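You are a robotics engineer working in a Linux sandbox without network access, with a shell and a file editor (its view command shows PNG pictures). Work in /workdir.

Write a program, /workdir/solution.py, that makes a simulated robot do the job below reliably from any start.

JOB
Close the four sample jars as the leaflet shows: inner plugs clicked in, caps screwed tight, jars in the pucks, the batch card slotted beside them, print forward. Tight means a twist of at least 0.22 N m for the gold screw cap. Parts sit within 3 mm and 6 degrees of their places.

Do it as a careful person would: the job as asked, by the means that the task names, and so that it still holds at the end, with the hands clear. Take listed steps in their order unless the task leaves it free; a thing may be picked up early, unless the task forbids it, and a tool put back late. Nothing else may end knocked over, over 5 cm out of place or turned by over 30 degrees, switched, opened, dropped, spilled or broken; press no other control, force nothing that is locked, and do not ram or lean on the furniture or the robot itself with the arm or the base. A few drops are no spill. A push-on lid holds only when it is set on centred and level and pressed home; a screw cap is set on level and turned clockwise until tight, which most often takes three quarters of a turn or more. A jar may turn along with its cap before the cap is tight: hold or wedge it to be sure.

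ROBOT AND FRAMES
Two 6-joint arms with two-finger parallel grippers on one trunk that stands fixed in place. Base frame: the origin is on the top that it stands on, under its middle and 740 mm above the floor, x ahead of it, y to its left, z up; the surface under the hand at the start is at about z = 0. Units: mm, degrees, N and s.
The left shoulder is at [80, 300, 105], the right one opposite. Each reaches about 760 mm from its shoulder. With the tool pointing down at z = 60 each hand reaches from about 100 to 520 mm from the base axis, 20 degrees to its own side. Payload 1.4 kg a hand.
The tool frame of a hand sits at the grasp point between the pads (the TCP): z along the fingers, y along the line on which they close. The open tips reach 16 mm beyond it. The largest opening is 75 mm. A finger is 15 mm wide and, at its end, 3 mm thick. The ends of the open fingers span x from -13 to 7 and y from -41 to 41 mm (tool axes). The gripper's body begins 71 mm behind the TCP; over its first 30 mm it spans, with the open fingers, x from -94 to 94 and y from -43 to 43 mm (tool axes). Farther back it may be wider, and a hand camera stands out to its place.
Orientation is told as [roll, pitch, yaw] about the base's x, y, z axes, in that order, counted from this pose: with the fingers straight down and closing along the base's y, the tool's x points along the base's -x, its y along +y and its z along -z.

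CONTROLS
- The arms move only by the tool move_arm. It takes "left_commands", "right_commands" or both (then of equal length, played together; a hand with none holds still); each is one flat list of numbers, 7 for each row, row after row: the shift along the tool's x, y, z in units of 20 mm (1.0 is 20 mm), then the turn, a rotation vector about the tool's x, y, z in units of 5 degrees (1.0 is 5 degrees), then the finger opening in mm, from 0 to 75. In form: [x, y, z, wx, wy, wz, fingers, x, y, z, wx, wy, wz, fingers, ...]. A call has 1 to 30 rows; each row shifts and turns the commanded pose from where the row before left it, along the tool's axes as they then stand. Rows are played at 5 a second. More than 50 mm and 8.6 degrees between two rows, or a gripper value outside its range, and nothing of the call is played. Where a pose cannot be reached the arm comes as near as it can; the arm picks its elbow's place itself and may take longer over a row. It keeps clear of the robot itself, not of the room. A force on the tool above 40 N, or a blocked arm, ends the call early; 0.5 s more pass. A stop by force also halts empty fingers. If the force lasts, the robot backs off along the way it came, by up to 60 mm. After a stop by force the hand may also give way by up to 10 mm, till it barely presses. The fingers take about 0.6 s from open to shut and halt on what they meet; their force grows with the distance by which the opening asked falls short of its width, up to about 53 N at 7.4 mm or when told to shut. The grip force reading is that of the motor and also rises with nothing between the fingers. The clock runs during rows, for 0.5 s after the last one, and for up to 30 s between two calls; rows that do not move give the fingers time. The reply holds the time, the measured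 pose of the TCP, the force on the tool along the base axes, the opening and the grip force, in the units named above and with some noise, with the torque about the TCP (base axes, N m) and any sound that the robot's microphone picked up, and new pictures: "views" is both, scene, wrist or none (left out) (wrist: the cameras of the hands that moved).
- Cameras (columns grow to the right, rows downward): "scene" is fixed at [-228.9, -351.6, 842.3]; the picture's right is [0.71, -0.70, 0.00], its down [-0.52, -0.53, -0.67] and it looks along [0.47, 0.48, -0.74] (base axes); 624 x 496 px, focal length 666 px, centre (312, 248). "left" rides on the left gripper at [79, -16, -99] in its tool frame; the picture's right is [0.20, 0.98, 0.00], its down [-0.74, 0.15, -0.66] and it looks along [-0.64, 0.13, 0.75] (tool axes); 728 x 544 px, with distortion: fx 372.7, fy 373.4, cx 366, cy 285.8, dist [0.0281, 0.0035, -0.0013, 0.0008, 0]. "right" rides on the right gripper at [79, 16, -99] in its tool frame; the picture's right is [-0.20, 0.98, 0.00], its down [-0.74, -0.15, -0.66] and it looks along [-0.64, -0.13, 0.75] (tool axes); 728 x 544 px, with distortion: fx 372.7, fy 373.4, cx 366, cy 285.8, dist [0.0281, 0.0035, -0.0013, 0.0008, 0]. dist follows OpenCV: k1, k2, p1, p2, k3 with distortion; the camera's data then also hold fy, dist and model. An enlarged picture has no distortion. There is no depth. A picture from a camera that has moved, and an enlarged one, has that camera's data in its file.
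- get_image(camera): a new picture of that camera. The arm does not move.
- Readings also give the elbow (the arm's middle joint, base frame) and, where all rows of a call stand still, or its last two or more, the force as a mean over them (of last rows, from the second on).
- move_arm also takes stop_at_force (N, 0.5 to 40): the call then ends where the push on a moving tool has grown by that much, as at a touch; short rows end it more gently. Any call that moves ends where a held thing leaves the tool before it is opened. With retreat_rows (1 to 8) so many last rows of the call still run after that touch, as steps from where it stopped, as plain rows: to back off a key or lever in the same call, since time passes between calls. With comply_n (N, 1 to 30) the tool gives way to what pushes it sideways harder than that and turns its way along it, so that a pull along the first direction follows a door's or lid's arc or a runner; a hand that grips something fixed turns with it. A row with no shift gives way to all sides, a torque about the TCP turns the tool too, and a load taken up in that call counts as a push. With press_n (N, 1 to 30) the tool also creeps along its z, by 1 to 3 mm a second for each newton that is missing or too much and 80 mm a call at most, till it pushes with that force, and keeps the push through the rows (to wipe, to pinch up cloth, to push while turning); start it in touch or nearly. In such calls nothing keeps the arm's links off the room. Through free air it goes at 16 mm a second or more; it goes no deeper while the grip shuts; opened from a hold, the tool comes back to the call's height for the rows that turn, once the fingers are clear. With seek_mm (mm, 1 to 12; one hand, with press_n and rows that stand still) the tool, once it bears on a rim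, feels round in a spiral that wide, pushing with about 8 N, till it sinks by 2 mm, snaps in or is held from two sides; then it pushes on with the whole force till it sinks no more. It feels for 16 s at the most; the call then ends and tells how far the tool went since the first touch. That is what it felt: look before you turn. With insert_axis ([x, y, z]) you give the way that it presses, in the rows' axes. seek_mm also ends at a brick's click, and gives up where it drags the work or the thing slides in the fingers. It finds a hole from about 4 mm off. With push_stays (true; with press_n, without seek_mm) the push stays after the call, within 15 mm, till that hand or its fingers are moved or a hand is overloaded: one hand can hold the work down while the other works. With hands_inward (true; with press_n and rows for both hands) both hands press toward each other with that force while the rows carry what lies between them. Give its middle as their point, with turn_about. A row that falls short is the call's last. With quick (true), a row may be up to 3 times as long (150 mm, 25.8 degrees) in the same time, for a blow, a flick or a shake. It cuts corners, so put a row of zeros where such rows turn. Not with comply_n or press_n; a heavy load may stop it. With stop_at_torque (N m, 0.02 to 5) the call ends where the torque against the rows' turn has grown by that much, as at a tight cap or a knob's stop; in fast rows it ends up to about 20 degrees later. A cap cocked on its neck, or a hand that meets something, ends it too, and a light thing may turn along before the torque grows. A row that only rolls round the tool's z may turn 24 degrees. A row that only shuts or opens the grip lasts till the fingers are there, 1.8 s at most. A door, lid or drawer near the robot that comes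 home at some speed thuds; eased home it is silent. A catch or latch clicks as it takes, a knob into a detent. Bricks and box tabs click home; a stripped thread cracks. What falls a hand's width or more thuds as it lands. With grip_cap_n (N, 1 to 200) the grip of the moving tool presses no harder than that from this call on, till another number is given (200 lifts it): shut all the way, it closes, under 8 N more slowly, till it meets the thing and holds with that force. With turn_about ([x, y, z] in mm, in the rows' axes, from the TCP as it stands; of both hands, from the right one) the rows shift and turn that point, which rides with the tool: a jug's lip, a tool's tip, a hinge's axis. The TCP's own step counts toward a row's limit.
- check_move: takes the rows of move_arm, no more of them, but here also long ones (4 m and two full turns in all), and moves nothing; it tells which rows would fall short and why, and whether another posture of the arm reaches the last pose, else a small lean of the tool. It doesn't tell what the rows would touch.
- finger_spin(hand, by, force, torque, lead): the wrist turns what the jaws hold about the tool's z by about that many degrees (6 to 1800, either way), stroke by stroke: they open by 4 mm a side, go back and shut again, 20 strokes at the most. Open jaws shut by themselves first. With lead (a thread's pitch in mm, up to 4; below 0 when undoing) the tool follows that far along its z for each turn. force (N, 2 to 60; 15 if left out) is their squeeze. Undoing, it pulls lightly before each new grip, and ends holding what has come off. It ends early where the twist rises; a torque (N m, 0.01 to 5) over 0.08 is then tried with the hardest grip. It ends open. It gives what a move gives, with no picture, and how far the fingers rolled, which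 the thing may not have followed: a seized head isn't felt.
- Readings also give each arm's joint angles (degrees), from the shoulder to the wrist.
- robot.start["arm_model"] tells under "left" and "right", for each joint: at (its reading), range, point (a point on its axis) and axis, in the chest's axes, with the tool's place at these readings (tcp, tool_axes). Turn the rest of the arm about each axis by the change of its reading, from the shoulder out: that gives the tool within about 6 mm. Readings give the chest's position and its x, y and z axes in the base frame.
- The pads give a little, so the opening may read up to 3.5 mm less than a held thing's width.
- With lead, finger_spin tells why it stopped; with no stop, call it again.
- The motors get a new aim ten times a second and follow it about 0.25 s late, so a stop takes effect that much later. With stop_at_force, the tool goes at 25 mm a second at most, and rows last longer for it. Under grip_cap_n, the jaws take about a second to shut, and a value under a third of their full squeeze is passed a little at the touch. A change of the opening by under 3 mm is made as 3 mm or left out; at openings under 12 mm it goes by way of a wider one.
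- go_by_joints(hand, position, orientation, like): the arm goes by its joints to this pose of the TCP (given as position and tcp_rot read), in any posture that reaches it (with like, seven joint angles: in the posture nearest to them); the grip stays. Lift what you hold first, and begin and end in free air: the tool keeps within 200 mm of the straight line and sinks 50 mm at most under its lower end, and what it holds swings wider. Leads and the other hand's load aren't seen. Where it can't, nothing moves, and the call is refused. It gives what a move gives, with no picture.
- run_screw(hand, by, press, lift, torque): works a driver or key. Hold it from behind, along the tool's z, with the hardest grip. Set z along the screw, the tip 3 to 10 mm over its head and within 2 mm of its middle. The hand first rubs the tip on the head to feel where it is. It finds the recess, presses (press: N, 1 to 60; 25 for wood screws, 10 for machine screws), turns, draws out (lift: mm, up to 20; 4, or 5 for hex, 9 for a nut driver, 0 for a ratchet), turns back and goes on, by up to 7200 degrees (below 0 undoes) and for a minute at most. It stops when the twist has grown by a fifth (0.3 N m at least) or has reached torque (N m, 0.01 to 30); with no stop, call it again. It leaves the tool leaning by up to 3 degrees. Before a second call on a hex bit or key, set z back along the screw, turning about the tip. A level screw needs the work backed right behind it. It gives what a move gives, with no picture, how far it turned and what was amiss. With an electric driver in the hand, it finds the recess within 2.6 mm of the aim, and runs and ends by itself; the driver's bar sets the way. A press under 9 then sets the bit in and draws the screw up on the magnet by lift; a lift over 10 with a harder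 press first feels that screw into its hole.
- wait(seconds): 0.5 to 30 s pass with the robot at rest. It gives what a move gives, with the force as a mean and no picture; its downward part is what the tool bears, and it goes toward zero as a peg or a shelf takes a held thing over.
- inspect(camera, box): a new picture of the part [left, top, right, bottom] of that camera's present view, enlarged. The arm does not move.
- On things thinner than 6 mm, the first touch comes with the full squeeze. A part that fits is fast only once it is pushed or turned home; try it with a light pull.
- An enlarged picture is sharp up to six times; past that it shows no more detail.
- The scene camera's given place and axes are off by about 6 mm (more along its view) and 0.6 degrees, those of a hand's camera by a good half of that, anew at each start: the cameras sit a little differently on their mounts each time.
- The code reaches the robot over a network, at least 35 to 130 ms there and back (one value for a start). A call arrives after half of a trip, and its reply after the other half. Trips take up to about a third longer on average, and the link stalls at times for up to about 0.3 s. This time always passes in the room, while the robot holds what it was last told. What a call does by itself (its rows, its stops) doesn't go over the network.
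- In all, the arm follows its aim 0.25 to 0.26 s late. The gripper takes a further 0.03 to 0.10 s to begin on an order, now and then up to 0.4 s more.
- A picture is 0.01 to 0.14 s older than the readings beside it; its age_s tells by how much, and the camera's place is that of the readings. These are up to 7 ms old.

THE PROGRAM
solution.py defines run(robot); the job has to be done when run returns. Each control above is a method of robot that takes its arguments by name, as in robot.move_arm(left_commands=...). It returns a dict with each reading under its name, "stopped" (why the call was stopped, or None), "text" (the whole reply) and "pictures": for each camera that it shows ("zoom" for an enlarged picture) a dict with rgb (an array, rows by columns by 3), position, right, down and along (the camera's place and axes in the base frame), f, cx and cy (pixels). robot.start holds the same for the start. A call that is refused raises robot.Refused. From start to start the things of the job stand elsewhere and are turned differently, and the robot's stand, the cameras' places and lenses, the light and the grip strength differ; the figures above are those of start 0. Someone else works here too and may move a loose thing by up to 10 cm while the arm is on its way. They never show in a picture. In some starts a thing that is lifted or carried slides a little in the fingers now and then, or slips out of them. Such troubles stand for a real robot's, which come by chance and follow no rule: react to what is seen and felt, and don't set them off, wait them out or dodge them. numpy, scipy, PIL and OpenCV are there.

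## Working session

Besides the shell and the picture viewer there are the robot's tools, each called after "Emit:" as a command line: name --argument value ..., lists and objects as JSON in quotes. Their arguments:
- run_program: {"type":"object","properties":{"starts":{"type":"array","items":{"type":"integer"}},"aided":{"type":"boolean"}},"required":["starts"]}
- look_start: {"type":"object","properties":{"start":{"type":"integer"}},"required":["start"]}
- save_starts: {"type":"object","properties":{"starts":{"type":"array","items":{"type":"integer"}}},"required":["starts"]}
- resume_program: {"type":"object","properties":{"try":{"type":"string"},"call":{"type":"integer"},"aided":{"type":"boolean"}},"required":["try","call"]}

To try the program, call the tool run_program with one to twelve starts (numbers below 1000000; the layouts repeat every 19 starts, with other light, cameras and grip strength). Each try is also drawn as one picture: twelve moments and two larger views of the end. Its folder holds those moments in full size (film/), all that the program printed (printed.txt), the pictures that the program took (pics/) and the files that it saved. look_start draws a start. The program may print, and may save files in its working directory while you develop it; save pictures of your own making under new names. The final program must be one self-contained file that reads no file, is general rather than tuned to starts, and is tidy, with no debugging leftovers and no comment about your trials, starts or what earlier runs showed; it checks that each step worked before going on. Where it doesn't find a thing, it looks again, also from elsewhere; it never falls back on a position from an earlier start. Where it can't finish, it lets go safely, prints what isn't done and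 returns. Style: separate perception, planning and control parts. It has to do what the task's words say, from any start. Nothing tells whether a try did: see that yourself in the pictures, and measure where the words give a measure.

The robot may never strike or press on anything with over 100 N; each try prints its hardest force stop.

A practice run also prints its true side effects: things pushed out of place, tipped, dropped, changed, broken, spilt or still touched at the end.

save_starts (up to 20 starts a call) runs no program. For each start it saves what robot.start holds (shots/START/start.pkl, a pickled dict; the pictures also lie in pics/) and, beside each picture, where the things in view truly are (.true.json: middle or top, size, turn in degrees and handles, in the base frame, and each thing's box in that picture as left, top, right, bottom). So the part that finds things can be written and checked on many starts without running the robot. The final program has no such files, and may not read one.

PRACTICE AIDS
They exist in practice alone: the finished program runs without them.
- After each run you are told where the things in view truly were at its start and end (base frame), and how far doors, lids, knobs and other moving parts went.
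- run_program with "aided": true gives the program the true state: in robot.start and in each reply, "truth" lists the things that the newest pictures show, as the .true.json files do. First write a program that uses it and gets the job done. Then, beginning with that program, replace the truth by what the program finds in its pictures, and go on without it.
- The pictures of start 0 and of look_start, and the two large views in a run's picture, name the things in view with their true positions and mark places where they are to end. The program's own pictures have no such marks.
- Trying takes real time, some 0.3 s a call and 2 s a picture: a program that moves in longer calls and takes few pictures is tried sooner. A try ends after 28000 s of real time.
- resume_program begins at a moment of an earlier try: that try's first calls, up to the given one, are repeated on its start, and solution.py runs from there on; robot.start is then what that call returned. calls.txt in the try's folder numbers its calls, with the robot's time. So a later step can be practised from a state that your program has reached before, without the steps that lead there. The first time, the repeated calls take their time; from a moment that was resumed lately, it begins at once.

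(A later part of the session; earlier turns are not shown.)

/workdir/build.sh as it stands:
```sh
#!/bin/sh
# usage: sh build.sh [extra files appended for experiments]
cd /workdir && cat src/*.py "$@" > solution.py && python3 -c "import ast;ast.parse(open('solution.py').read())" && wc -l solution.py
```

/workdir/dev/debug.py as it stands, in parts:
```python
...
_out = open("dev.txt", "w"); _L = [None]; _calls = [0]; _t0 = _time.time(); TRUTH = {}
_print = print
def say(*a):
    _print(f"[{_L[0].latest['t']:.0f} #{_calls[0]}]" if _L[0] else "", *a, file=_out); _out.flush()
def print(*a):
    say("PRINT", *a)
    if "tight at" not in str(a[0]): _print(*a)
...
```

```bash
cd /workdir && cat src/70_arm.py src/80_hands.py
```

```text
# =============================================================================
# Control: one arm
# =============================================================================

class Trouble(Exception):
    """A step did not work out; the message says what was seen or felt."""


class Link:
    """The robot's controls, and the newest readings that came back from them."""

    def __init__(self, robot):
        self.robot, self.latest = robot, robot.start
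        self.sounds = []

    def call(self, control, **arguments):
        try:
            reply = getattr(self.robot, control)(**arguments)
        except self.robot.Refused as refusal:
            raise Trouble(f"{control} was refused: {refusal}") from refusal
        if "left_position" in reply:
            self.latest = reply
        self.sounds += [line for line in reply["text"].splitlines() if line.startswith("heard")]
        return reply

    def heard(self, *sounds):
        """Whether one of these sounds was heard since this was last asked."""
        lines, self.sounds = self.sounds, []
        return any(sound in line for sound in sounds for line in lines)


def rows_through(start, waypoints, opening, stride, swing):
    """Rows of move_arm that lead from one pose through others, in straight lines."""
    rows = []
    for target in waypoints:
        twist = twist_between(start, target)
        count = max(1, math.ceil(np.linalg.norm(twist[:3]) / stride), math.ceil(np.linalg.norm(twist[3:]) / swing))
        for k in range(count):
            shift = turn(twist[3:] * k / count).T @ twist[:3] / count
            rows.append([*(shift / 20.0), *(twist[3:] / count / 5.0), opening])
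        start = target
    return rows


@dataclass
class Load:
    """What a hand holds, and its pose in the tool's frame."""
    kind: Kind
    in_tool: np.ndarray


class Arm:
    """Moves one hand to true poses, and takes its camera's pictures."""

    MOST_ROWS = 30
    STIFFNESS = np.array([80.0, 80.0, 80.0, 10.0, 10.0, 10.0])      # N m per radian

    def __init__(self, link, side):
        self.link, self.side = link, side
        self.kinematics = Kinematics(link.latest, side)
        self.calibration = Calibration(self.kinematics)
        self.foot = self.kinematics.base
        self.aim = self.reading
        self.opening = WIDEST
        self.load = None
        self.parked = False
        self.tool_in_camera = inverse(View(link.latest["pictures"][side]).told_pose) @ self.reading

    # ---- readings

    def value(self, name):
        return self.link.latest[f"{self.side}_{name}"]

    @property
    def reading(self):
        angles = Rotation.from_euler("xyz", self.value("tcp_rot"), degrees=True)
        return pose(self.value("position"), angles.as_matrix() @ FINGERS_DOWN)

    @property
    def tool(self):
        return self.calibration.true_pose(self.reading)

    @property
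    def width(self):
        return self.value("width")

    def twist_about(self, point):
        """The torque that resists a clockwise turn about the upright through a point (N m)."""
        lever = (self.tool[:3, 3] - point) / 1000.0
        return (self.value("ft_torque") + np.cross(lever, self.value("force")))[2]

    # ---- what the arm can do

    def margin(self, tool):
        """Degrees that the joints keep from their limits with the hand at a true pose."""
        return self.kinematics.solve(self.calibration.reading_for(tool))[1]

    def could_follow(self, tools):
        """Ask the robot whether the hand can pass through these poses without meeting the robot itself."""
        tools = tools[::-math.ceil(len(tools) / 20)][:0:-1] + tools[-3:]
        rows = rows_through(self.aim, [self.calibration.reading_for(tool) for tool in tools], self.opening, 1e3, 180.0)
        return "fall short" not in self._send("check_move", rows)["text"]

    def loaded(self, reading, force, torque=(0, 0, 0)):
        """The command under which the soft joints, held at a reading, exert a force and torque."""
        angles = self.kinematics.solve(reading)[0]
        tool, points, axes = self.kinematics.chain(angles)
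        moments = ((np.cross(tool[:3, 3] - points, force) / 1000.0 + torque) * axes).sum(1)
        return self.kinematics.chain(angles + np.degrees(moments / self.STIFFNESS))[0]

    # ---- moves

    def _send(self, control, rows, **options):
        return self.link.call(control, **{f"{self.side}_commands": [float(n) for row in rows for n in row]}, **options)

    def _play(self, waypoints, stride=40.0, rest=0, **options):
        """Command the readings to pass through these poses; raises Trouble if they do not get through."""
        rows = rows_through(self.aim, waypoints, self.opening, stride, 8.0) + [[0] * 6 + [self.opening]] * rest
        for first in range(0, len(rows), self.MOST_ROWS):
            reply = self._send("move_arm", rows[first:first + self.MOST_ROWS], **options)
            self.calibration.moved_to(self.reading)
            if reply["stopped"] or "as far as the arm can" in reply["text"]:
                self.aim = self.reading
                raise Trouble(f"the {self.side} arm {reply['stopped'] or 'could not reach a pose'}")
        self.aim = waypoints[-1] if waypoints else self.aim

    def move(self, *tools, **options):
        """Straight lines through true poses."""
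        self._play([self.calibration.reading_for(tool) for tool in tools], **options)

    def push(self, tools, force, **options):
        """Pass through true poses while exerting a force."""
        self._play([self.loaded(self.calibration.reading_for(tool), force) for tool in tools], **options)

    def settle(self, tool, within=0.4):
        """In free air, nudge the aim until friction leaves the hand at a true pose, and go on from there."""
        target = self.calibration.reading_for(tool)
        for _ in range(4):
            miss = twist_between(self.reading, target)
            if max(np.linalg.norm(miss[:3]), np.linalg.norm(miss[3:])) < within:
                break
            self._play([self.aim @ twist_pose(miss)])
        self.aim = self.reading

    def set_fingers(self, opening, force=None):
        self.opening = opening
        self._play([], rest=2, **({"grip_cap_n": force} if force else {}))

    # ---- the hand's camera

    def look(self):
        picture = self.link.call("get_image", camera=self.side)["pictures"][self.side]
        return HandView(picture, self.calibration, self.reading, self.tool_in_camera, self.width)

    def find_fingers(self, view):
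        """Learn from a picture of the open fingers how the camera sits on the hand."""
        outline = fingers_outline(self.width)
        fitter = EdgeFitter(view, lambda eye: outline)
        first = fitter.search(self.tool_in_camera, (9, 9, 9), 1.0)
        fit = fitter.refine(self.tool_in_camera, spread(4, 4, 4, 0.3, 0.3, 0.3), first)
        if fit.good(0.6, 60):
            self.tool_in_camera = fit.in_camera
        return fit.good(0.6, 60)


# =============================================================================
# Control: looking for things, picking them up and setting them down
# =============================================================================

def distance_and_angle(a, b):
    twist = twist_between(a, b)
    return np.linalg.norm(twist[:3]), np.linalg.norm(twist[3:])


class Hands:
    """The two arms, of which one works while the other is parked."""

    LOOK_HEIGHT = 75.0      # over a grip, for a first look at what is to be gripped

    def __init__(self, robot):
        self.link = Link(robot)
        self.arms = [Arm(self.link, side) for side in ("left", "right")]
        self.scene = Scene()

    def nearest(self, place):
        return min(self.arms, key=lambda arm: gap(place[:3, 3], arm.foot))

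    # ---- free moves

    def park(self, arm):
        if not arm.parked:
            arm.move(*route(arm, self.scene, lookout_pose(arm, RESTING)))
            arm.parked = True

    def travel(self, arm, tool):
        for other in self.arms:
            if other is not arm:
                self.park(other)
        arm.parked = False
        arm.move(*route(arm, self.scene, tool), rest=1)
        if distance_and_angle(arm.tool, tool)[0] > 6.0:
            arm.settle(tool, within=3.0)

    # ---- looking

    def look(self, arm):
        """A picture by which the arm's calibration has been corrected, where it shows the rack."""
        view = arm.look()
        self.scene.locate(view)
        return view

    def calibrate(self):
        """Each hand finds its own fingers and then the rack."""
        for arm in self.arms:
            fingers_found = arm.find_fingers(View(self.link.robot.start["pictures"][arm.side]))
            tools = [lookout_pose(arm, lookout, aside) for aside in (0, -15, 15) for lookout in LOOKOUTS[:2]]
            if self.scene.rack is not None:
                pucks = sorted(apply(self.scene.rack, PUCKS), key=lambda puck: gap(puck, arm.foot))
                tools = [viewpoint(arm, puck, standoff, least_lean=20.0) for standoff in (210, 160) for puck in pucks[:2]] + tools
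            for tool in [tool for tool in tools if tool is not None]:
                self.travel(arm, tool)
                fingers_found = fingers_found or arm.find_fingers(arm.look())
                if self.scene.acquire(arm.look()):
                    break
            else:
                raise Trouble(f"the {arm.side} hand's camera did not find the rack")

    def survey(self, done, aside=0.0):
        """Look over the table from one place after another until `done()` holds."""
        for arm, lookout in itertools.product(self.arms, LOOKOUTS):
            if not done():
                self.travel(arm, lookout_pose(arm, lookout, aside))
                self.scene.take_in(self.look(arm))

    def look_around(self, place, done):
        """Look at a place from several sides until `done()` holds."""
        arm = self.nearest(place)
        for further in (0.0, 50.0, -50.0):
            tool = viewpoint(arm, place[:3, 3], 170.0, further)
            if not done() and tool is not None and arm.could_follow(route(arm, self.scene, tool)):
                self.travel(arm, tool)
                self.scene.take_in(self.look(arm))

    def find(self, kind):
        """Make sure that a loose thing of a kind is known."""
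        for aside in (0.0, 17.0):
            self.survey(lambda: self.scene.of_kind(kind), aside)
        if not self.scene.of_kind(kind):
            raise Trouble(f"no loose {kind.name} is to be seen")

    def sight(self, arm, thing):
        """Measure a thing under the hand; if it has been moved, look for it and raise Trouble."""
        view, expected = self.look(arm), thing.pose
        if not self.scene.confirm(view, thing):
            self.scene.things.remove(thing)
            unaccounted = self.scene.unaccounted(thing.kind)
            self.scene.take_in(view)
            self.look_around(expected, lambda: self.scene.unaccounted(thing.kind) < max(1, unaccounted))
            raise Trouble(f"a {thing.kind.name} was no longer where it had been seen")

    # ---- picking up

    def grip(self, arm, thing, part):
        """Shut the fingers on a thing that stands at a pose, and check its width."""
        kind = thing.kind
        arm.set_fingers(0.0, kind.grip_force)
        if not -4.5 < arm.width - kind.grip_width < 1.5:
            width = arm.width
            arm.set_fingers(kind.grip_opening)
            raise Trouble(f"the fingers shut to {width:.1f} mm, which is no {kind.name}")
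        arm.load = Load(kind, inverse(arm.tool) @ part)
        self.scene.take_away(thing)

    def lower_round(self, arm, tools):
        """Lower the open fingers round something, and check that they got down."""
        arm.move(*tools, stride=8.0)
        if arm.tool[2, 3] > tools[-1][2, 3] + 4.0:
            raise Trouble("the fingers met something on their way down")
        arm.settle(tools[-1], within=0.6)

    def pick_round(self, transfer):
        arm, thing, stance = transfer.arm, transfer.thing, transfer.stance
        hover, arm.opening = finger_hover(thing.kind), thing.kind.grip_opening
        self.travel(arm, leaned_into_reach(arm, stance.tool(self.LOOK_HEIGHT))[0])
        for height in (hover, 0.0):
            self.sight(arm, thing)
            stance.part = pose(thing.position, stance.part[:3, :3])
            if height:
                arm.move(stance.tool(hover + 10.0), stance.tool(hover), stride=20.0)
            arm.settle(stance.tool(hover))
        self.lower_round(arm, [stance.tool()])
        self.grip(arm, thing, stance.part)
        arm.move(stance.tool(hover), stride=10.0)

    def pick_card(self, transfer):
        arm, card, stance = transfer.arm, transfer.thing, transfer.stance
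        arm.opening = CARD.grip_opening
        for heights in ([self.LOOK_HEIGHT], [self.LOOK_HEIGHT, 55.0]):
            tools = [tool for tool, _ in card_path(arm, stance, heights)]
            self.travel(arm, tools[-1])
            arm.settle(tools[-1])
            self.sight(arm, card)
            stance.part = card.pose
        self.lower_round(arm, [tool for tool, _ in card_path(arm, stance, [55.0, 40.0, 25.0, 12.0, 0.0])])
        self.grip(arm, card, arm.tool @ inverse(card_path(arm, stance, [0.0])[0][0]) @ card_path(arm, stance, [0.0])[0][0] @ inverse(stance.grip))
        arm.move(*(tool for tool, _ in card_path(arm, stance, [6.0, 12.0, 20.0, 32.0])), stride=5.0)

    # ---- carrying and setting down

    def watch_load(self, arm):
        """Measure how the held part sits in the fingers, and the arm against the rack."""
        load, view = arm.load, arm.look()
        if load.kind is CARD:
            fit = view.measure_held(lambda eye: card_outline(eye, 0.0), load.in_tool, (0.4, 1.5, 1.5, 2.0, 0.4, 0.4))
        else:
            fit = view.measure_held(load.kind.outline, load.in_tool, (2, 2, 3, 3, 4, 0.01))
        if not fit.good(0.5, 25):
            raise Trouble(f"the {load.kind.name} does not show in the fingers")
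        load.in_tool = view.in_tool(fit)
        self.scene.locate(view, [Thing(load.kind, view.tool @ load.in_tool, 1.0)])

    def hold_over(self, arm, place, height, tool_for=None):
        """Bring the held part exactly over a place; returns the stance there."""
        def tool():
            stance = Stance(0.0, place, inverse(arm.load.in_tool))
            return card_path(arm, stance, [height], True)[0][0] if arm.load.kind is CARD else stance.tool(height)
        self.travel(arm, leaned_into_reach(arm, raised(tool(), 12.0))[0])
        for _ in range(5):
            self.watch_load(arm)
            distance, angle = distance_and_angle(arm.tool, tool())
            arm.move(tool(), stride=15.0)
            arm.settle(tool())
            if distance < 1.2 and angle < 1.2:
                break
        return Stance(0.0, place, inverse(arm.load.in_tool))

    def set_down_round(self, arm, place, entry, proud, stroke=0.0):
        """Set the held round part down at a place, still gripping it; returns the stance there."""
        kind, grip = arm.load.kind, inverse(arm.load.in_tool)
        stance = best_stance(arm, self.scene, place, grip, kind.grip_opening, entry + HOVER, stroke, least_margin=1.0)
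        if stance is None:
            raise Trouble(f"the {arm.side} hand cannot set the {kind.name} down as it holds it")
        for _ in range(3):
            stance = self.hold_over(arm, stance.part, entry + HOVER)
            arm.move(stance.tool(entry + 2.0))
            arm.settle(stance.tool(entry + 2.0))
            arm.move(stance.tool(-2.0), stride=4.0, rest=1)
            if (arm.tool @ arm.load.in_tool)[2, 3] < place[2, 3] + proud:
                return stance
            arm.move(stance.tool(entry + HOVER), stride=10.0)
        raise Trouble(f"the {kind.name} did not go down into its place")

    def let_go(self, arm, opening=None):
        """Open the fingers and lift them clear of what they held."""
        kind, arm.load = arm.load.kind, None
        arm.set_fingers(opening or kind.grip_opening)
        self.rise(arm, max(45.0, finger_hover(kind) + 10.0), arm.tool[:3, 0] if kind is CARD else None)

    def rise(self, arm, height, axis=None):
        axis = None if axis is None else np.cross(arm.tool[:3, 1], UP)
        arm.move(*(leaned_into_reach(arm, raised(arm.tool, z), axis)[0] for z in np.linspace(0, height, 4)[1:]), stride=16.0, rest=1)

    def put_on_table(self, arm, spot):
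        kind = arm.load.kind
        stance = self.set_down_round(arm, spot, 3.0, 4.0)
        self.scene.things.append(Thing(kind, stance.part, 0.5))
        self.let_go(arm)

    def fetch(self, kind, place):
        """Pick up a round thing of a kind with a hand that can take it to a place; returns that arm."""
        for _ in range(3):
            self.find(kind)
            transfer = plan_transfer(self.arms, self.scene, kind, place)
            if transfer is None:
                self.scene.things = [thing for thing in self.scene.things if thing.kind is not kind]
                raise Trouble(f"no hand gets at a {kind.name}")
            self.pick_round(transfer)
            if transfer.place is place:
                return transfer.arm
            self.put_on_table(transfer.arm, transfer.place)
        raise Trouble(f"no hand gets a {kind.name} to its place")

    # ---- after trouble

    def recover(self):
        """Put down what a hand still holds, look for what it has lost, and lift the hands clear."""
        for arm in self.arms:
            if arm.load and arm.width < arm.load.kind.grip_width / 2 and arm.load.kind is not CARD:
                kind, arm.load = arm.load.kind, None
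                lost_at, unaccounted = levelled(arm.tool, 0.0), self.scene.unaccounted(kind)
                arm.set_fingers(WIDEST)
                self.look_around(lost_at, lambda: self.scene.unaccounted(kind) < unaccounted)
            elif arm.load and arm.load.kind is not CARD:
                spots = free_spots(self.scene, arm.load.kind, lambda spot: abs(gap(spot, arm.foot) - 280.0) + 0.3 * gap(spot, arm.tool[:3, 3]))
                self.put_on_table(arm, spots[0])
            elif not arm.parked and not arm.load:
                arm.set_fingers(max(arm.opening, min(WIDEST, arm.width + 12.0)))
                self.rise(arm, max(10.0, TRAVEL_HEIGHT - arm.tool[2, 3]))
```

```bash
cd /workdir && cat src/90_job.py; python3 - <<'E'
s=open('dev/debug.py').read()
s=s.replace('''def say(*a):
    print(f''','''_print = print
def say(*a):
    _print(f''').replace('''_print = print
def print''','''def print''')
open('dev/debug.py','w').write(s)
E
head -15 dev/debug.py; sh build.sh dev/debug.py
```

```text
# =============================================================================
# The job, in the leaflet's order
# =============================================================================

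TIGHT = 0.22                # N m
SLANT = 30.0                # degrees by which a push from the upright wedges a jar in its puck


class Job:
    """Jars into the pucks, plugs, caps, card. Each step checks its result and may be tried again."""

    TRIES = 6
    PLUG_FORCES = (0, 10, 15, 20, 24, 28, 32, 35, 38)
    CAP_FORCES = (14, 14, 14, 36, 36, 38, 38, 38)

    def __init__(self, robot):
        self.hands = Hands(robot)
        self.scene, self.link = self.hands.scene, self.hands.link
        self.undone = []

    def do(self):
        self.hands.calibrate()
        self.hands.survey(lambda: all(self.scene.unaccounted(kind) <= 0 for kind in KINDS))
        pucks = range(len(PUCKS))
        for what, step in (("jar", self.set_jar), ("plug", self.fit_plug), ("cap", self.screw_cap)):
            pucks = [index for index in pucks if self.attempt(f"the {what} of puck {index + 1}", step, index)]
        self.attempt("the batch card", self.slot_card)

    def attempt(self, what, step, *arguments):
        for _ in range(self.TRIES):
            try:
                step(*arguments)
                return True
            except Trouble as trouble:
                reason = trouble
                print(f"{what}: {reason}")
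            with contextlib.suppress(Trouble):
                self.hands.recover()
        self.undone.append(f"{what} ({reason})")
        return False

    def inspect(self, arm, kind, index, within):
        """Check that a part lies at its place in the rack; returns its pose."""
        seat = self.scene.seat(kind, index)
        part = self.scene.measure_seated(self.hands.look(arm), kind, index)
        if part is None or gap(part[:3, 3], seat[:3, 3]) > within or tilt_of(part) > 5.0 or part[2, 3] > seat[2, 3] + kind.proud + 1.0:
            self.scene.seated.remove((kind, index))
            if part is not None:
                self.scene.things.append(Thing(kind, levelled(part, part[2, 3]), 1.0))
            raise Trouble(f"the {kind.name} does not lie at its place")
        return part

    def stance_over(self, kind, index, leans, strokes=(0.0,)):
        """Bring the nearer hand over a part in the rack and check the part; returns arm, stance and stroke."""
        seat = self.scene.seat(kind, index)
        arm = self.hands.nearest(seat)
        for stroke, lean in itertools.product(strokes, leans):
            stance = best_stance(arm, self.scene, seat, grip_in_part(kind, lean), kind.grip_opening, finger_hover(kind), stroke)
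            if stance:
                arm.opening = kind.grip_opening
                self.hands.travel(arm, leaned_into_reach(arm, stance.tool(45.0))[0])
                part = self.inspect(arm, kind, index, 2.5)
                stance.part = pose(part[:3, 3], stance.part[:3, :3])
                return arm, stance, stroke
        raise Trouble(f"no hand gets at the {kind.name}")

    # ---- jars

    def set_jar(self, index):
        seat = self.scene.seat(JAR, index)
        arm = self.hands.fetch(JAR, seat)
        self.hands.set_down_round(arm, seat, JAR.entry, JAR.proud)
        self.scene.seated.append((JAR, index))
        self.hands.let_go(arm)
        self.inspect(arm, JAR, index, 2.5)

    # ---- plugs

    def fit_plug(self, index):
        if (PLUG, index) not in self.scene.seated:
            seat = self.scene.seat(PLUG, index)
            arm = self.hands.fetch(PLUG, seat)
            self.link.heard()
            self.hands.set_down_round(arm, seat, PLUG.entry, PLUG.proud)
            self.scene.seated.append((PLUG, index))
            self.hands.let_go(arm)
        self.press_plug(index)

    def press_plug(self, index):
        """Press on the plug's middle with the shut fingers, harder and harder, until it clicks in."""
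        arm, stance, _ = self.stance_over(PLUG, index, (12, 19, 26, 33))
        rotation = stance.tool()[:3, :3]
        top = pose(apply(stance.part, PLUG_HEIGHT * UP) - rotation @ TIP_CORNERS[0], rotation)
        arm.set_fingers(0.0, 10.0)
        arm.move(raised(top, HOVER), stride=15.0)
        arm.settle(raised(top, HOVER))
        clicked = False
        for force in self.PLUG_FORCES:
            if not clicked:
                arm.push([top], -force * UP, stride=5.0, rest=1)
                clicked = self.link.heard("snap", "click")
        arm.move(top, raised(top, 2 * HOVER), stride=12.0)
        if not clicked:
            raise Trouble("the plug did not click in")

    # ---- caps

    def screw_cap(self, index):
        if (CAP, index) not in self.scene.seated:
            seat = self.scene.seat(CAP, index)
            arm = self.hands.fetch(CAP, seat)
            stance = self.hands.set_down_round(arm, seat, CAP.entry, CAP.proud, stroke=60.0)
            self.scene.seated.append((CAP, index))
            self.turn_cap(arm, stance, 60.0, -7.0 * UP)
            self.hands.let_go(arm)
        self.tighten_cap(index)

    def turn_cap(self, arm, stance, stroke, force, enough=math.inf):
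        """Turn clockwise under a push; returns the twist felt over the last 40 degrees."""
        step, twists = (8.0 if enough < math.inf else 24.0), []
        arm.push([stance.tool()], force, stride=8.0)
        for angle in np.linspace(0.0, stroke, 1 + math.ceil(stroke / step))[1:]:
            arm.push([stance.tool(0.0, angle - back) for back in np.arange(step - 4.0, -1.0, -4.0) if back < angle], force)
            twists.append(arm.twist_about(stance.part[:3, 3]))
            if len(twists) > 5 and np.mean(twists[-5:]) > enough:
                break
        arm.move(stance.tool(0.0, angle), stride=12.0)
        return np.mean(twists[-5:])

    def turn_back(self, arm, stance, stroke):
        """Take the open fingers back to the beginning of a stroke."""
        turned = wrapped(bearing(stance.tool()[:3, 1]) - bearing(arm.tool[:3, 1]))
        arm.move(*(stance.tool(0.0, angle) for angle in np.linspace(turned, 0.0, 2 + int(abs(turned) / 7.5))[1:]))
        arm.settle(stance.tool(), within=0.7)

    def tighten_cap(self, index):
        """Screw the cap down, stroke by stroke; a slanting push holds the jar against the wall of its puck."""
        arm, stance, stroke = self.stance_over(CAP, index, (30, 24), (104.0, 80.0, 56.0))
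        stance.part = pose(self.scene.seat(CAP, index)[:3, 3], stance.part[:3, :3])
        outward = direction(bearing(stance.part[:3, 3] - arm.foot))
        slanting = math.sin(math.radians(SLANT)) * outward - math.cos(math.radians(SLANT)) * UP
        arm.move(stance.tool(finger_hover(CAP)), stride=15.0)
        arm.settle(stance.tool(finger_hover(CAP)))
        self.hands.lower_round(arm, [stance.tool()])
        friction, twist = self.turn_cap(arm, stance, stroke, 0.0 * UP), 0.0
        self.link.heard()
        for force in self.CAP_FORCES:
            self.turn_back(arm, stance, stroke)
            arm.set_fingers(0.0, 200.0)
            if abs(arm.width - CAP.grip_width) > 4.0:
                raise Trouble(f"the fingers shut to {arm.width:.1f} mm, which is no cap")
            enough = friction + TIGHT + 0.07 if force > 20 else math.inf
            felt = self.turn_cap(arm, stance, stroke, force * slanting, enough)
            arm.set_fingers(CAP.grip_opening)
            twist = max(twist, felt - friction) if force > 20 else 0.0
            if felt > enough:
                break
        self.hands.rise(arm, 45.0)
        self.inspect(arm, CAP, index, 2.5)
        if self.link.heard("crack"):
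            self.undone.append(f"the thread of cap {index + 1}, which cracked")
        elif twist < TIGHT + 0.02:
            raise Trouble(f"the cap took a twist of only {twist:.2f} N m")
        print(f"cap {index + 1} is tight at {twist:.2f} N m")

    # ---- the card

    def slot_card(self):
        slot = self.scene.seat(CARD, 0)
        arm = next((arm for arm in self.hands.arms if arm.load), None)
        if arm is None:
            self.hands.find(CARD)
            transfer = plan_card_transfer(self.hands.arms, self.scene, self.scene.of_kind(CARD)[0], slot)
            if transfer is None:
                raise Trouble("no hand reaches both the card and the slot")
            self.hands.pick_card(transfer)
            arm = transfer.arm
        self.insert_card(arm, slot)
        self.scene.seated.append((CARD, 0))
        self.hands.let_go(arm, 16.0)
        arm.opening = WIDEST
        self.hands.travel(arm, viewpoint(arm, slot[:3, 3] + 40.0 * UP, 110.0, least_lean=15.0))
        self.inspect(arm, CARD, 0, 3.0)

    def insert_card(self, arm, slot):
        """Lower the held card into the slot, feeling along the slot if it stands on an end."""
        stance = self.hands.hold_over(arm, slot, CARD.entry + HOVER)
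        for along in (0.0, 1.5, -1.5, 3.0, -3.0, 4.5, -4.5):
            stance.part = slot @ pose([0.0, along, 0.0])
            tools = [tool for tool, _ in card_path(arm, stance, [CARD.entry + 3.0, 15.0, 7.0, 0.0], True)]
            arm.move(tools[0], stride=10.0)
            arm.settle(tools[0])
            arm.move(*tools[1:], stride=4.0, rest=1)
            if (arm.tool @ arm.load.in_tool)[2, 3] < slot[2, 3] + CARD.proud:
                return
        arm.move(tools[0], stride=10.0)
        raise Trouble("the card did not go into the slot")

    def finish(self):
        """Leave the hands empty and clear, and tell what is not done."""
        for arm in self.hands.arms:
            with contextlib.suppress(Trouble):
                self.hands.park(arm)
        for what in self.undone:
            print(f"Not done: {what}")


def run(robot):
    job = Job(robot)
    try:
        job.do()
    except Trouble as trouble:
        job.undone.append(f"the job ({trouble})")
    job.finish()


# ---- dev only: tracing by wrapping
import pickle, time as _time, functools, traceback
np.set_printoptions(precision=1, suppress=True, linewidth=200)
_out = open("dev.txt", "w"); _L = [None]; _calls = [0]; _t0 = _time.time(); TRUTH = {}
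_print = print
def say(*a):
    _print(f"[{_L[0].latest['t']:.0f} #{_calls[0]}]" if _L[0] else "", *a, file=_out); _out.flush()
def print(*a):
    say("PRINT", *a)
    if "tight at" not in str(a[0]): _print(*a)
def extra(L):
    keep = [l for l in L["text"].splitlines() if not l.startswith(("t:", "left_", "right_", "chest", "truth", "left joints allow", "right joints allow", "stops so far", "picture"))]
    return " / ".join(keep)[:300]
1895 solution.py
```

Emit:
run_program --starts '[14]' --aided true

```text
start 14: the program ran to its end; ended at 1356 s after 1291 calls; force stops 4, the hardest at 42 N; side effects: none; picture: runs/017_start14/film.png
truly, at the start (base frame, mm): sample jar middle [234.0, 332.0, 21.0], turned 86.0 degrees; sample jar middle [292.0, 241.0, 21.0], turned 4.0 degrees; sample jar middle [178.0, 173.0, 21.0], turned -93.0 degrees; sample jar middle [316.0, 138.0, 21.0], turned -163.0 degrees; batch card middle [514.0, -51.0, 47.0], turned -92.0 degrees; white inner plug middle [268.0, 521.0, 24.0], turned -112.0 degrees; gold screw cap middle [222.0, 88.0, 11.0], turned -110.0 degrees; white inner plug middle [244.0, 460.0, 24.0], turned -112.0 degrees; gold screw cap middle [116.0, 77.0, 11.0], turned -99.0 degrees; white inner plug middle [329.0, 496.0, 24.0], turned -112.0 degrees; gold screw cap middle [352.0, -3.0, 11.0], turned 85.0 degrees; white inner plug middle [305.0, 435.0, 24.0], turned -112.0 degrees; gold screw cap middle [216.0, -100.0, 11.0], turned 150.0 degrees; plug board middle [286.0, 478.0, 10.0], turned -112.0 degrees; card stand middle [514.0, -51.0, 14.0], turned -92.0 degrees
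truly, at the end (base frame, mm): sample jar middle [420.0, 248.0, 51.0], turned -145.0 degrees; sample jar middle [421.0, 416.0, 51.0], turned 67.0 degrees; sample jar middle [420.0, 165.0, 51.0], turned -115.0 degrees; sample jar middle [421.0, 332.0, 51.0], turned 126.0 degrees; batch card middle [420.0, 77.0, 47.0], turned -90.0 degrees; white inner plug middle [420.0, 165.0, 71.0], turned -160.0 degrees; gold screw cap middle [421.0, 332.0, 68.0], turned -81.0 degrees; gold screw cap middle [420.0, 248.0, 68.0], turned -59.0 degrees; white inner plug middle [311.0, 178.0, 4.0], turned -173.0 degrees; gold screw cap middle [352.0, -3.0, 11.0], turned 85.0 degrees; gold screw cap middle [216.0, -100.0, 11.0], turned 150.0 degrees; plug board middle [286.0, 478.0, 10.0], turned -112.0 degrees
the jar of puck 1: the jar does not lie at its place
the jar of puck 1: a jar was no longer where it had been seen
the jar of puck 1: the left arm stopped in row 1 (left hand): the force on the tool passed its limit at 42 N (the readings are from after the stop); the commanded pose is now the measured one
the jar of puck 1: the left arm stopped in row 1 (left hand): the force on the tool passed its limit at 42 N (the readings are from after the stop); the commanded pose is now the measured one
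the jar of puck 1: the left arm stopped in row 1 (left hand): the force on the tool passed its limit at 40 N (the readings are from after the stop); the commanded pose is now the measured one
the jar of puck 1: the left arm stopped in row 1 (left hand): the force on the tool passed its limit at 40 N (the readings are from after the stop); the commanded pose is now the measured one
the plug of puck 4: the plug does not lie at its place
the plug of puck 4: a plug was no longer where it had been seen
the plug of puck 4: the plug did not go down into its place
the plug of puck 4: the plug did not go down into its place
the plug of puck 4: the plug did not go down into its place
the plug of puck 4: the plug did not go down into its place
Not done: the jar of puck 1 (the left arm stopped in row 1 (left hand): the force on the tool passed its limit at 40 N (the readings are from after the stop); the commanded pose is now the measured one)
Not done: the plug of puck 4 (the plug did not go down into its place)
```

```bash
cd /workdir && wc runs/017_start14/dev.txt && head -120 runs/017_start14/dev.txt | cut -c1-220
```

```text
  249  3823 20931 runs/017_start14/dev.txt
[10 #3] acquire True [423.6 288. ] [ 0.  -0.1 -0.1  0.2 -0.6  0.3]
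[26 #7] acquire True [423.6 288. ] [-0.   0.1  0.1  1.9 -0.4  1.1]
[41 #10]  take_in R0.91/736 [3, 4, 3, 0]
[47 #12]  take_in R0.95/254 [3, 4, 1, 0]
[52 #14]  take_in r0.94/34 [2, 4, 0, 0]
[57 #16]  take_in R0.94/299 [1, 4, 0, 0]
[61 #18]  take_in R0.92/436 [0, 4, 0, 0]
[66 #20]  take_in R0.89/353 [0, 0, 0, 0]
[66 #20] things cap(115,81,0) cap(221,90,0) cap(211,-98,0) cap(349,-4,0) card(509,-53,12) jar(294,242,0) jar(180,176,0) jar(315,138,0) jar(239,335,0) plug(251,462,20) plug(311,436,20) plug(277,523,20) plug(338,496,20)
[66 #20] == the jar of puck 1 real 50
[66 #20] PLAN left jar [294.4 241.9   0. ] -> [426.6 414.   29.5] merit 13.1 lean 12 grip [-3.5  0.  32.4] heading 0 cpu 0.1
[70 #22]   confirm jar True 0.90/120 R0.90/511 [294.7 241.8   0. ] moved [ 0.2 -0.1  0. ] T[292, 241]z[0.0, 41.0]t0y4
[75 #28]   confirm jar True 0.92/122 R0.82/355 [294.8 241.8   0. ] moved [0.1 0.1 0. ] T[292, 241]z[0.0, 41.0]t0y4
[84 #37]   grip w 52.6 28.8
[88 #40]   held 0.71/93 [ 0.1  0.5  0.3  0.5  0.1 -0. ] R0.89/157 w 52.6
[93 #46]   held 0.81/106 [-0.  -0.1  0.  -0.3  0.1 -0. ] R0.80/138 w 52.6
[102 #57]   down [ 0.8 -0.1  1.7 -0.3 -0.4  0.2] [1.1, -0.2, 1.5]
[105 #60]   seated jar 0.69/91 R0.89/106 [-0.3 -1.   4.1  1.3 -0.4 -0. ] T[420, 416]z[30.0, 71.0]t0y65
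[105 #60] PRINT the jar of puck 1: the jar does not lie at its place
[107 #62] PLAN left jar [315.3 138.4   0. ] -> [426.6 414.   29.5] merit 13.1 lean 12 grip [-3.5  0.  32.4] heading 0 cpu 0.1
[112 #64]   confirm jar False 0.09/12 R0.93/373 [315.3 138.4   0. ] moved [0. 0. 0.] 
[112 #64]  take_in R0.93/373 [0, 0, 0, 0]
[112 #64] things cap(115,81,0) cap(221,90,0) cap(211,-98,0) cap(349,-3,0) card(509,-53,12) jar(426,413,34) jar(180,176,0) jar(291,193,0) jar(239,335,0) plug(251,462,20) plug(311,436,20) plug(277,523,20) plug(338,496,20)
[112 #64] PRINT the jar of puck 1: a jar was no longer where it had been seen
[117 #66] PLAN left jar [291.2 192.6   0. ] -> [426.6 414.   29.5] merit 13.1 lean 12 grip [-3.5  0.  32.4] heading 0 cpu 0.2
[118 #68]   confirm jar True 0.95/126 R0.92/474 [291.3 192.8   0. ] moved [0.1 0.3 0. ] T[290, 192]z[0.0, 41.0]t0y-164
[123 #74]   confirm jar True 0.95/126 R0.86/330 [291.1 192.8   0. ] moved [-0.2  0.   0. ] T[290, 192]z[0.0, 41.0]t0y-164
[133 #84]   grip w 52.6 29.0
[142 #91]   held 0.85/110 [ 0.1 -0.2  1.   0.9  0.8 -0. ] R0.89/101 w 52.6
[145 #94]    * stopped in row 1 (left hand): the force on the tool passed its limit at 42 N (the readings are from after the stop); the commanded pose is now the measured one
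[145 #94] PRINT the jar of puck 1: the left arm stopped in row 1 (left hand): the force on the tool passed its limit at 42 N (the readings are from after the stop); the commanded pose is now the measured one
[151 #98]   held 0.92/118 [-1.3  0.7  2.6  2.1  1.4  0. ] R0.81/254 w 53.0
[155 #104]   held 0.97/124 [-0.1 -0.1  0.2 -0.1 -0.1 -0. ] R0.76/200 w 53.0
[164 #115]   down [ 0.9  0.4  0.2  0.  -0.1  0.2] [-0.2, 0.6, 0.3]
[167 #117] PLAN left jar [310. 180.   0.] -> [426.6 414.   29.5] merit 13.1 lean 12 grip [-3.5  0.  32.4] heading 0 cpu 0.2
[169 #119]   confirm jar True 0.93/124 R0.93/453 [310.8 179.5   0. ] moved [ 0.8 -0.5  0. ] T[310, 179]z[0.0, 41.0]t0y-164
[174 #125]   confirm jar True 0.93/124 R0.83/322 [310.9 179.5   0. ] moved [0.1 0.1 0. ] T[310, 179]z[0.0, 41.0]t0y-164
[184 #135]   grip w 52.6 28.8
[192 #142]   held 0.82/107 [-0.5  0.1  1.   0.4  0.4  0. ] R0.89/107 w 52.6
[195 #145]    * stopped in row 1 (left hand): the force on the tool passed its limit at 42 N (the readings are from after the stop); the commanded pose is now the measured one
[195 #145] PRINT the jar of puck 1: the left arm stopped in row 1 (left hand): the force on the tool passed its limit at 42 N (the readings are from after the stop); the commanded pose is now the measured one
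[201 #149]   held 0.95/122 [-1.3  0.3  2.8  0.9  1.1  0. ] R0.83/260 w 52.6
[206 #155]   held 0.93/120 [-0.  -0.   0.1 -0.  -0.2 -0. ] R0.78/188 w 52.6
[215 #166]   down [ 1.2 -0.2  0.5 -0.  -0.3 -0. ] [1.0, -0.7, 0.2]
[218 #168] PLAN left jar [310. 180.   0.] -> [426.6 414.   29.5] merit 13.1 lean 12 grip [-3.5  0.  32.4] heading 0 cpu 0.1
[219 #170]   confirm jar True 0.94/125 R0.93/451 [311.2 179.1   0. ] moved [ 1.2 -0.9  0. ] T[310, 178]z[0.0, 41.0]t0y-163
[221 #173]   confirm jar True 0.94/125 R0.84/324 [311.2 179.    0. ] moved [-0. -0.  0.] T[310, 178]z[0.0, 41.0]t0y-163
[231 #183]   grip w 52.6 29.8
[240 #190]   held 0.83/109 [-0.6 -0.3  0.6  0.6  0.9  0. ] R0.90/105 w 52.6
[242 #192]    * stopped in row 1 (left hand): the force on the tool passed its limit at 40 N (the readings are from after the stop); the commanded pose is now the measured one
[242 #192] PRINT the jar of puck 1: the left arm stopped in row 1 (left hand): the force on the tool passed its limit at 40 N (the readings are from after the stop); the commanded pose is now the measured one
[248 #196]   held 0.93/120 [-1.2  0.6  2.   1.8  1.4  0. ] R0.81/254 w 52.8
[252 #202]   held 0.96/124 [-0.1 -0.1  0.1 -0.2  0.1 -0. ] R0.78/214 w 52.8
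[261 #213]   down [ 0.8 -0.4  0.4 -0.  -0.4  0. ] [0.3, 0.7, 0.6]
[264 #215] PLAN left jar [310. 180.   0.] -> [426.6 414.   29.5] merit 13.1 lean 12 grip [-3.5  0.  32.4] heading 0 cpu 0.1
[266 #217]   confirm jar True 0.95/126 R0.93/456 [310.8 179.8   0. ] moved [ 0.8 -0.2  0. ] T[310, 179]z[0.0, 41.0]t0y-161
[270 #223]   confirm jar True 0.94/125 R0.85/332 [310.8 179.8   0. ] moved [-0.1  0.   0. ] T[310, 179]z[0.0, 41.0]t0y-161
[280 #233]   grip w 52.4 30.3
[289 #240]   held 0.86/112 [-0.3  0.5  0.8  0.8  0.9 -0. ] R0.87/99 w 52.6
[291 #242]    * stopped in row 1 (left hand): the force on the tool passed its limit at 40 N (the readings are from after the stop); the commanded pose is now the measured one
[291 #242] PRINT the jar of puck 1: the left arm stopped in row 1 (left hand): the force on the tool passed its limit at 40 N (the readings are from after the stop); the commanded pose is now the measured one
[297 #246]   held 0.96/124 [-1.   0.4  0.9  1.2  1.8  0. ] R0.81/257 w 52.6
[300 #251]   held 0.98/127 [-0.  -0.   0.1 -0.  -0.1  0. ] R0.79/224 w 52.6
[309 #262]   down [ 1.4  0.1  0.4  0.  -0.3 -0.1] [0.0, 0.1, -0.4]
[312 #264] == the jar of puck 2 real 253
[312 #264] PLAN left jar [310. 180.   0.] -> [424.6 330.   29.5] merit 12.7 lean 12 grip [-3.5  0.  32.4] heading 0 cpu 0.1
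[313 #266]   confirm jar True 0.93/124 R0.93/445 [311.2 178.9   0. ] moved [ 1.2 -1.1  0. ] T[310, 178]z[0.0, 41.0]t0y-161
[318 #272]   confirm jar True 0.93/125 R0.86/332 [311.1 179.1   0. ] moved [-0.1  0.2  0. ] T[310, 178]z[0.0, 41.0]t0y-161
[327 #282]   grip w 52.4 30.2
[334 #285]   held 0.74/97 [0.1 0.4 0.1 0.1 0.1 0. ] R0.88/171 w 52.4
[338 #291]   held 0.82/107 [ 0.1  0.  -0.1 -0.   0.1  0. ] R0.86/160 w 52.4
[342 #297]   held 0.79/103 [-0.  -0.   0.  -0.1 -0.  -0. ] R0.84/157 w 52.4
[346 #303]   held 0.79/104 [-0.1 -0.   0.   0.   0.   0. ] R0.86/163 w 52.4
[350 #309]   held 0.82/107 [ 0.1  0.1 -0.   0.2 -0.1  0. ] R0.87/160 w 52.4
[358 #318]   down [ 0.  -1.   1.1 -0.1  0.1 -0.1] [0.0, -0.5, -0.3]
[360 #321]   seated jar 0.86/114 R0.89/142 [ 0.7 -0.1  0.7  0.2  0.  -0. ] T[421, 332]z[30.0, 71.0]t0y-85
[360 #321] == the jar of puck 3 real 298
[360 #324] PLAN left jar [238.6 334.6   0. ] -> [422.7 246.   29.5] merit 12.7 lean 12 grip [-3.5  0.  32.4] heading 15 cpu 0.8
[365 #326]   confirm jar True 0.90/120 R0.88/233 [239.1 334.2   0. ] moved [ 0.6 -0.4  0. ] T[234, 332]z[0.0, 41.0]t0y86
[369 #332]   confirm jar True 0.94/126 R0.81/121 [239.1 334.4   0. ] moved [0.  0.2 0. ] T[234, 332]z[0.0, 41.0]t0y86
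[376 #338]   grip w 52.6 29.8
[381 #341]   held 0.95/124 [-0.5  0.7  0.1  0.3  0.1  0. ] R0.74/174 w 52.6
[385 #347]   held 0.93/121 [-0.   0.1  0.   0.2 -0.1 -0. ] R0.69/148 w 52.6
[393 #356]   down [ 1.1  0.3  0.7  0.   0.  -0.1] [-0.5, 0.3, 0.9]
[396 #359]   seated jar 0.93/124 R0.81/213 [ 0.7  0.2  0.9  0.2 -0.1  0. ] T[421, 248]z[30.0, 71.0]t0y7
[396 #359] == the jar of puck 4 real 327
[396 #362] PLAN left jar [179.5 176.5   0. ] -> [420.7 162.1  29.5] merit 13.1 lean 12 grip [-3.5  0.  32.4] heading 15 cpu 0.7
[400 #364]   confirm jar True 0.93/124 R0.91/211 [178.9 176.2   0. ] moved [-0.7 -0.3  0. ] T[178, 173]z[0.0, 41.0]t0y-93
[405 #370]   confirm jar True 0.93/124 r0.73/61 [179.1 176.7   0. ] moved [0.2 0.5 0. ] T[178, 173]z[0.0, 41.0]t0y-93
[414 #380]   grip w 52.4 30.6
[419 #383]   held 0.93/122 [-0.3 -0.2 -0.3  0.3  0.2  0. ] R0.85/130 w 52.4
[422 #388]   held 0.94/123 [-0.   0.   0.   0.1  0.   0. ] R0.80/119 w 52.4
[432 #399]   down [ 0.5  0.8  0.9 -0.  -0.1  0.2] [1.8, -1.8, 1.5]
[434 #402]   seated jar 0.90/120 R0.77/97 [ 0.7 -0.   0.9 -0.1 -0.1 -0. ] T[421, 164]z[30.0, 71.0]t0y-113
[434 #402] == the plug of puck 2 real 358
[434 #402] PLAN left plug [250.6 461.7  20. ] -> [424.6 330.   66.4] merit 8.4 lean 19 grip [-4.9  0.  19.5] heading -15 cpu 0.9
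[440 #404]   confirm plug True 0.97/135 r0.89/84 [250.8 460.8  20. ] moved [ 0.2 -0.9  0. ] T[244, 460]z[20.0, 27.0]t0y-112
[445 #410]   confirm plug True 0.96/133 r0.77/41 [250.5 460.6  20. ] moved [-0.3 -0.2  0. ] T[244, 460]z[20.0, 27.0]t0y-112
[454 #419]   grip w 43.1 14.4
[458 #422]   held 0.82/100 [ 1.9  0.4  0.7 -0.9 -0.1 -0. ] R0.77/141 w 43.1
[462 #428]   held 0.80/98 [-0.2 -0.1  0.1  0.3 -0.2  0. ] R0.67/126 w 43.1
[472 #439]   down [ 0.  -0.3  1.4 -0.  -0.2  0.1] [1.2, 0.0, 1.0]
[476 #443]   seated plug 0.91/125 R0.78/148 [ 0.5 -0.1  1.1 -0.1 -0.5  0. ] T[421, 332]z[67.0, 74.0]t0y-128
[491 #453]    * heard: snap
[491 #453]   snap at [1.3, -0.4, 18.0] [0.4, 0.6, 0.0]
[493 #454] == the plug of puck 3 real 399
[493 #454] PLAN left plug [311.3 435.6  20. ] -> [422.7 246.   66.4] merit 6.3 lean 12 grip [-3.5  0.  19.4] heading 0 cpu 3.3
[499 #456]   confirm plug True 0.90/126 r0.77/71 [311.5 435.6  20. ] moved [ 0.2 -0.   0. ] T[305, 435]z[20.0, 27.0]t0y-112
[504 #462]   confirm plug True 0.95/133 r0.70/38 [311.2 434.8  20. ] moved [-0.3 -0.8  0. ] T[305, 435]z[20.0, 27.0]t0y-112
[513 #472]   grip w 43.3 13.9
[518 #475]   held 0.78/95 [ 0.1 -0.5  0.7  0.3 -0.1  0. ] R0.72/183 w 43.3
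[522 #481]   held 0.80/98 [ 0.  -0.   0.  -0.1 -0.2 -0. ] R0.70/171 w 43.3
[526 #487]   held 0.76/93 [ 0.4  0.1 -0.3  0.1 -0.6 -0. ] R0.69/168 w 43.3
[530 #493]   held 0.76/93 [-0.2 -0.   0.2 -0.   0.4 -0. ] R0.70/170 w 43.3
[539 #504]   down [ 1.1 -0.1  1.7  0.  -0.3  0.3] [1.0, -1.4, 3.0]
[543 #508]   seated plug 0.86/121 R0.69/183 [-0.4  1.   0.8  0.1 -0.4 -0. ] T[420, 249]z[67.0, 74.0]t0y-152
[560 #520]    * heard: snap
[560 #520]   snap at [0.9, -0.2, 25.1] [0.7, -0.5, 0.0]
[562 #521] == the plug of puck 4 real 450
[562 #521] PLAN left plug [277.  522.7  20. ] -> [420.7 162.1  66.4] merit 6.3 lean 12 grip [-3.5  0.  19.4] heading 0 cpu 2.4
```

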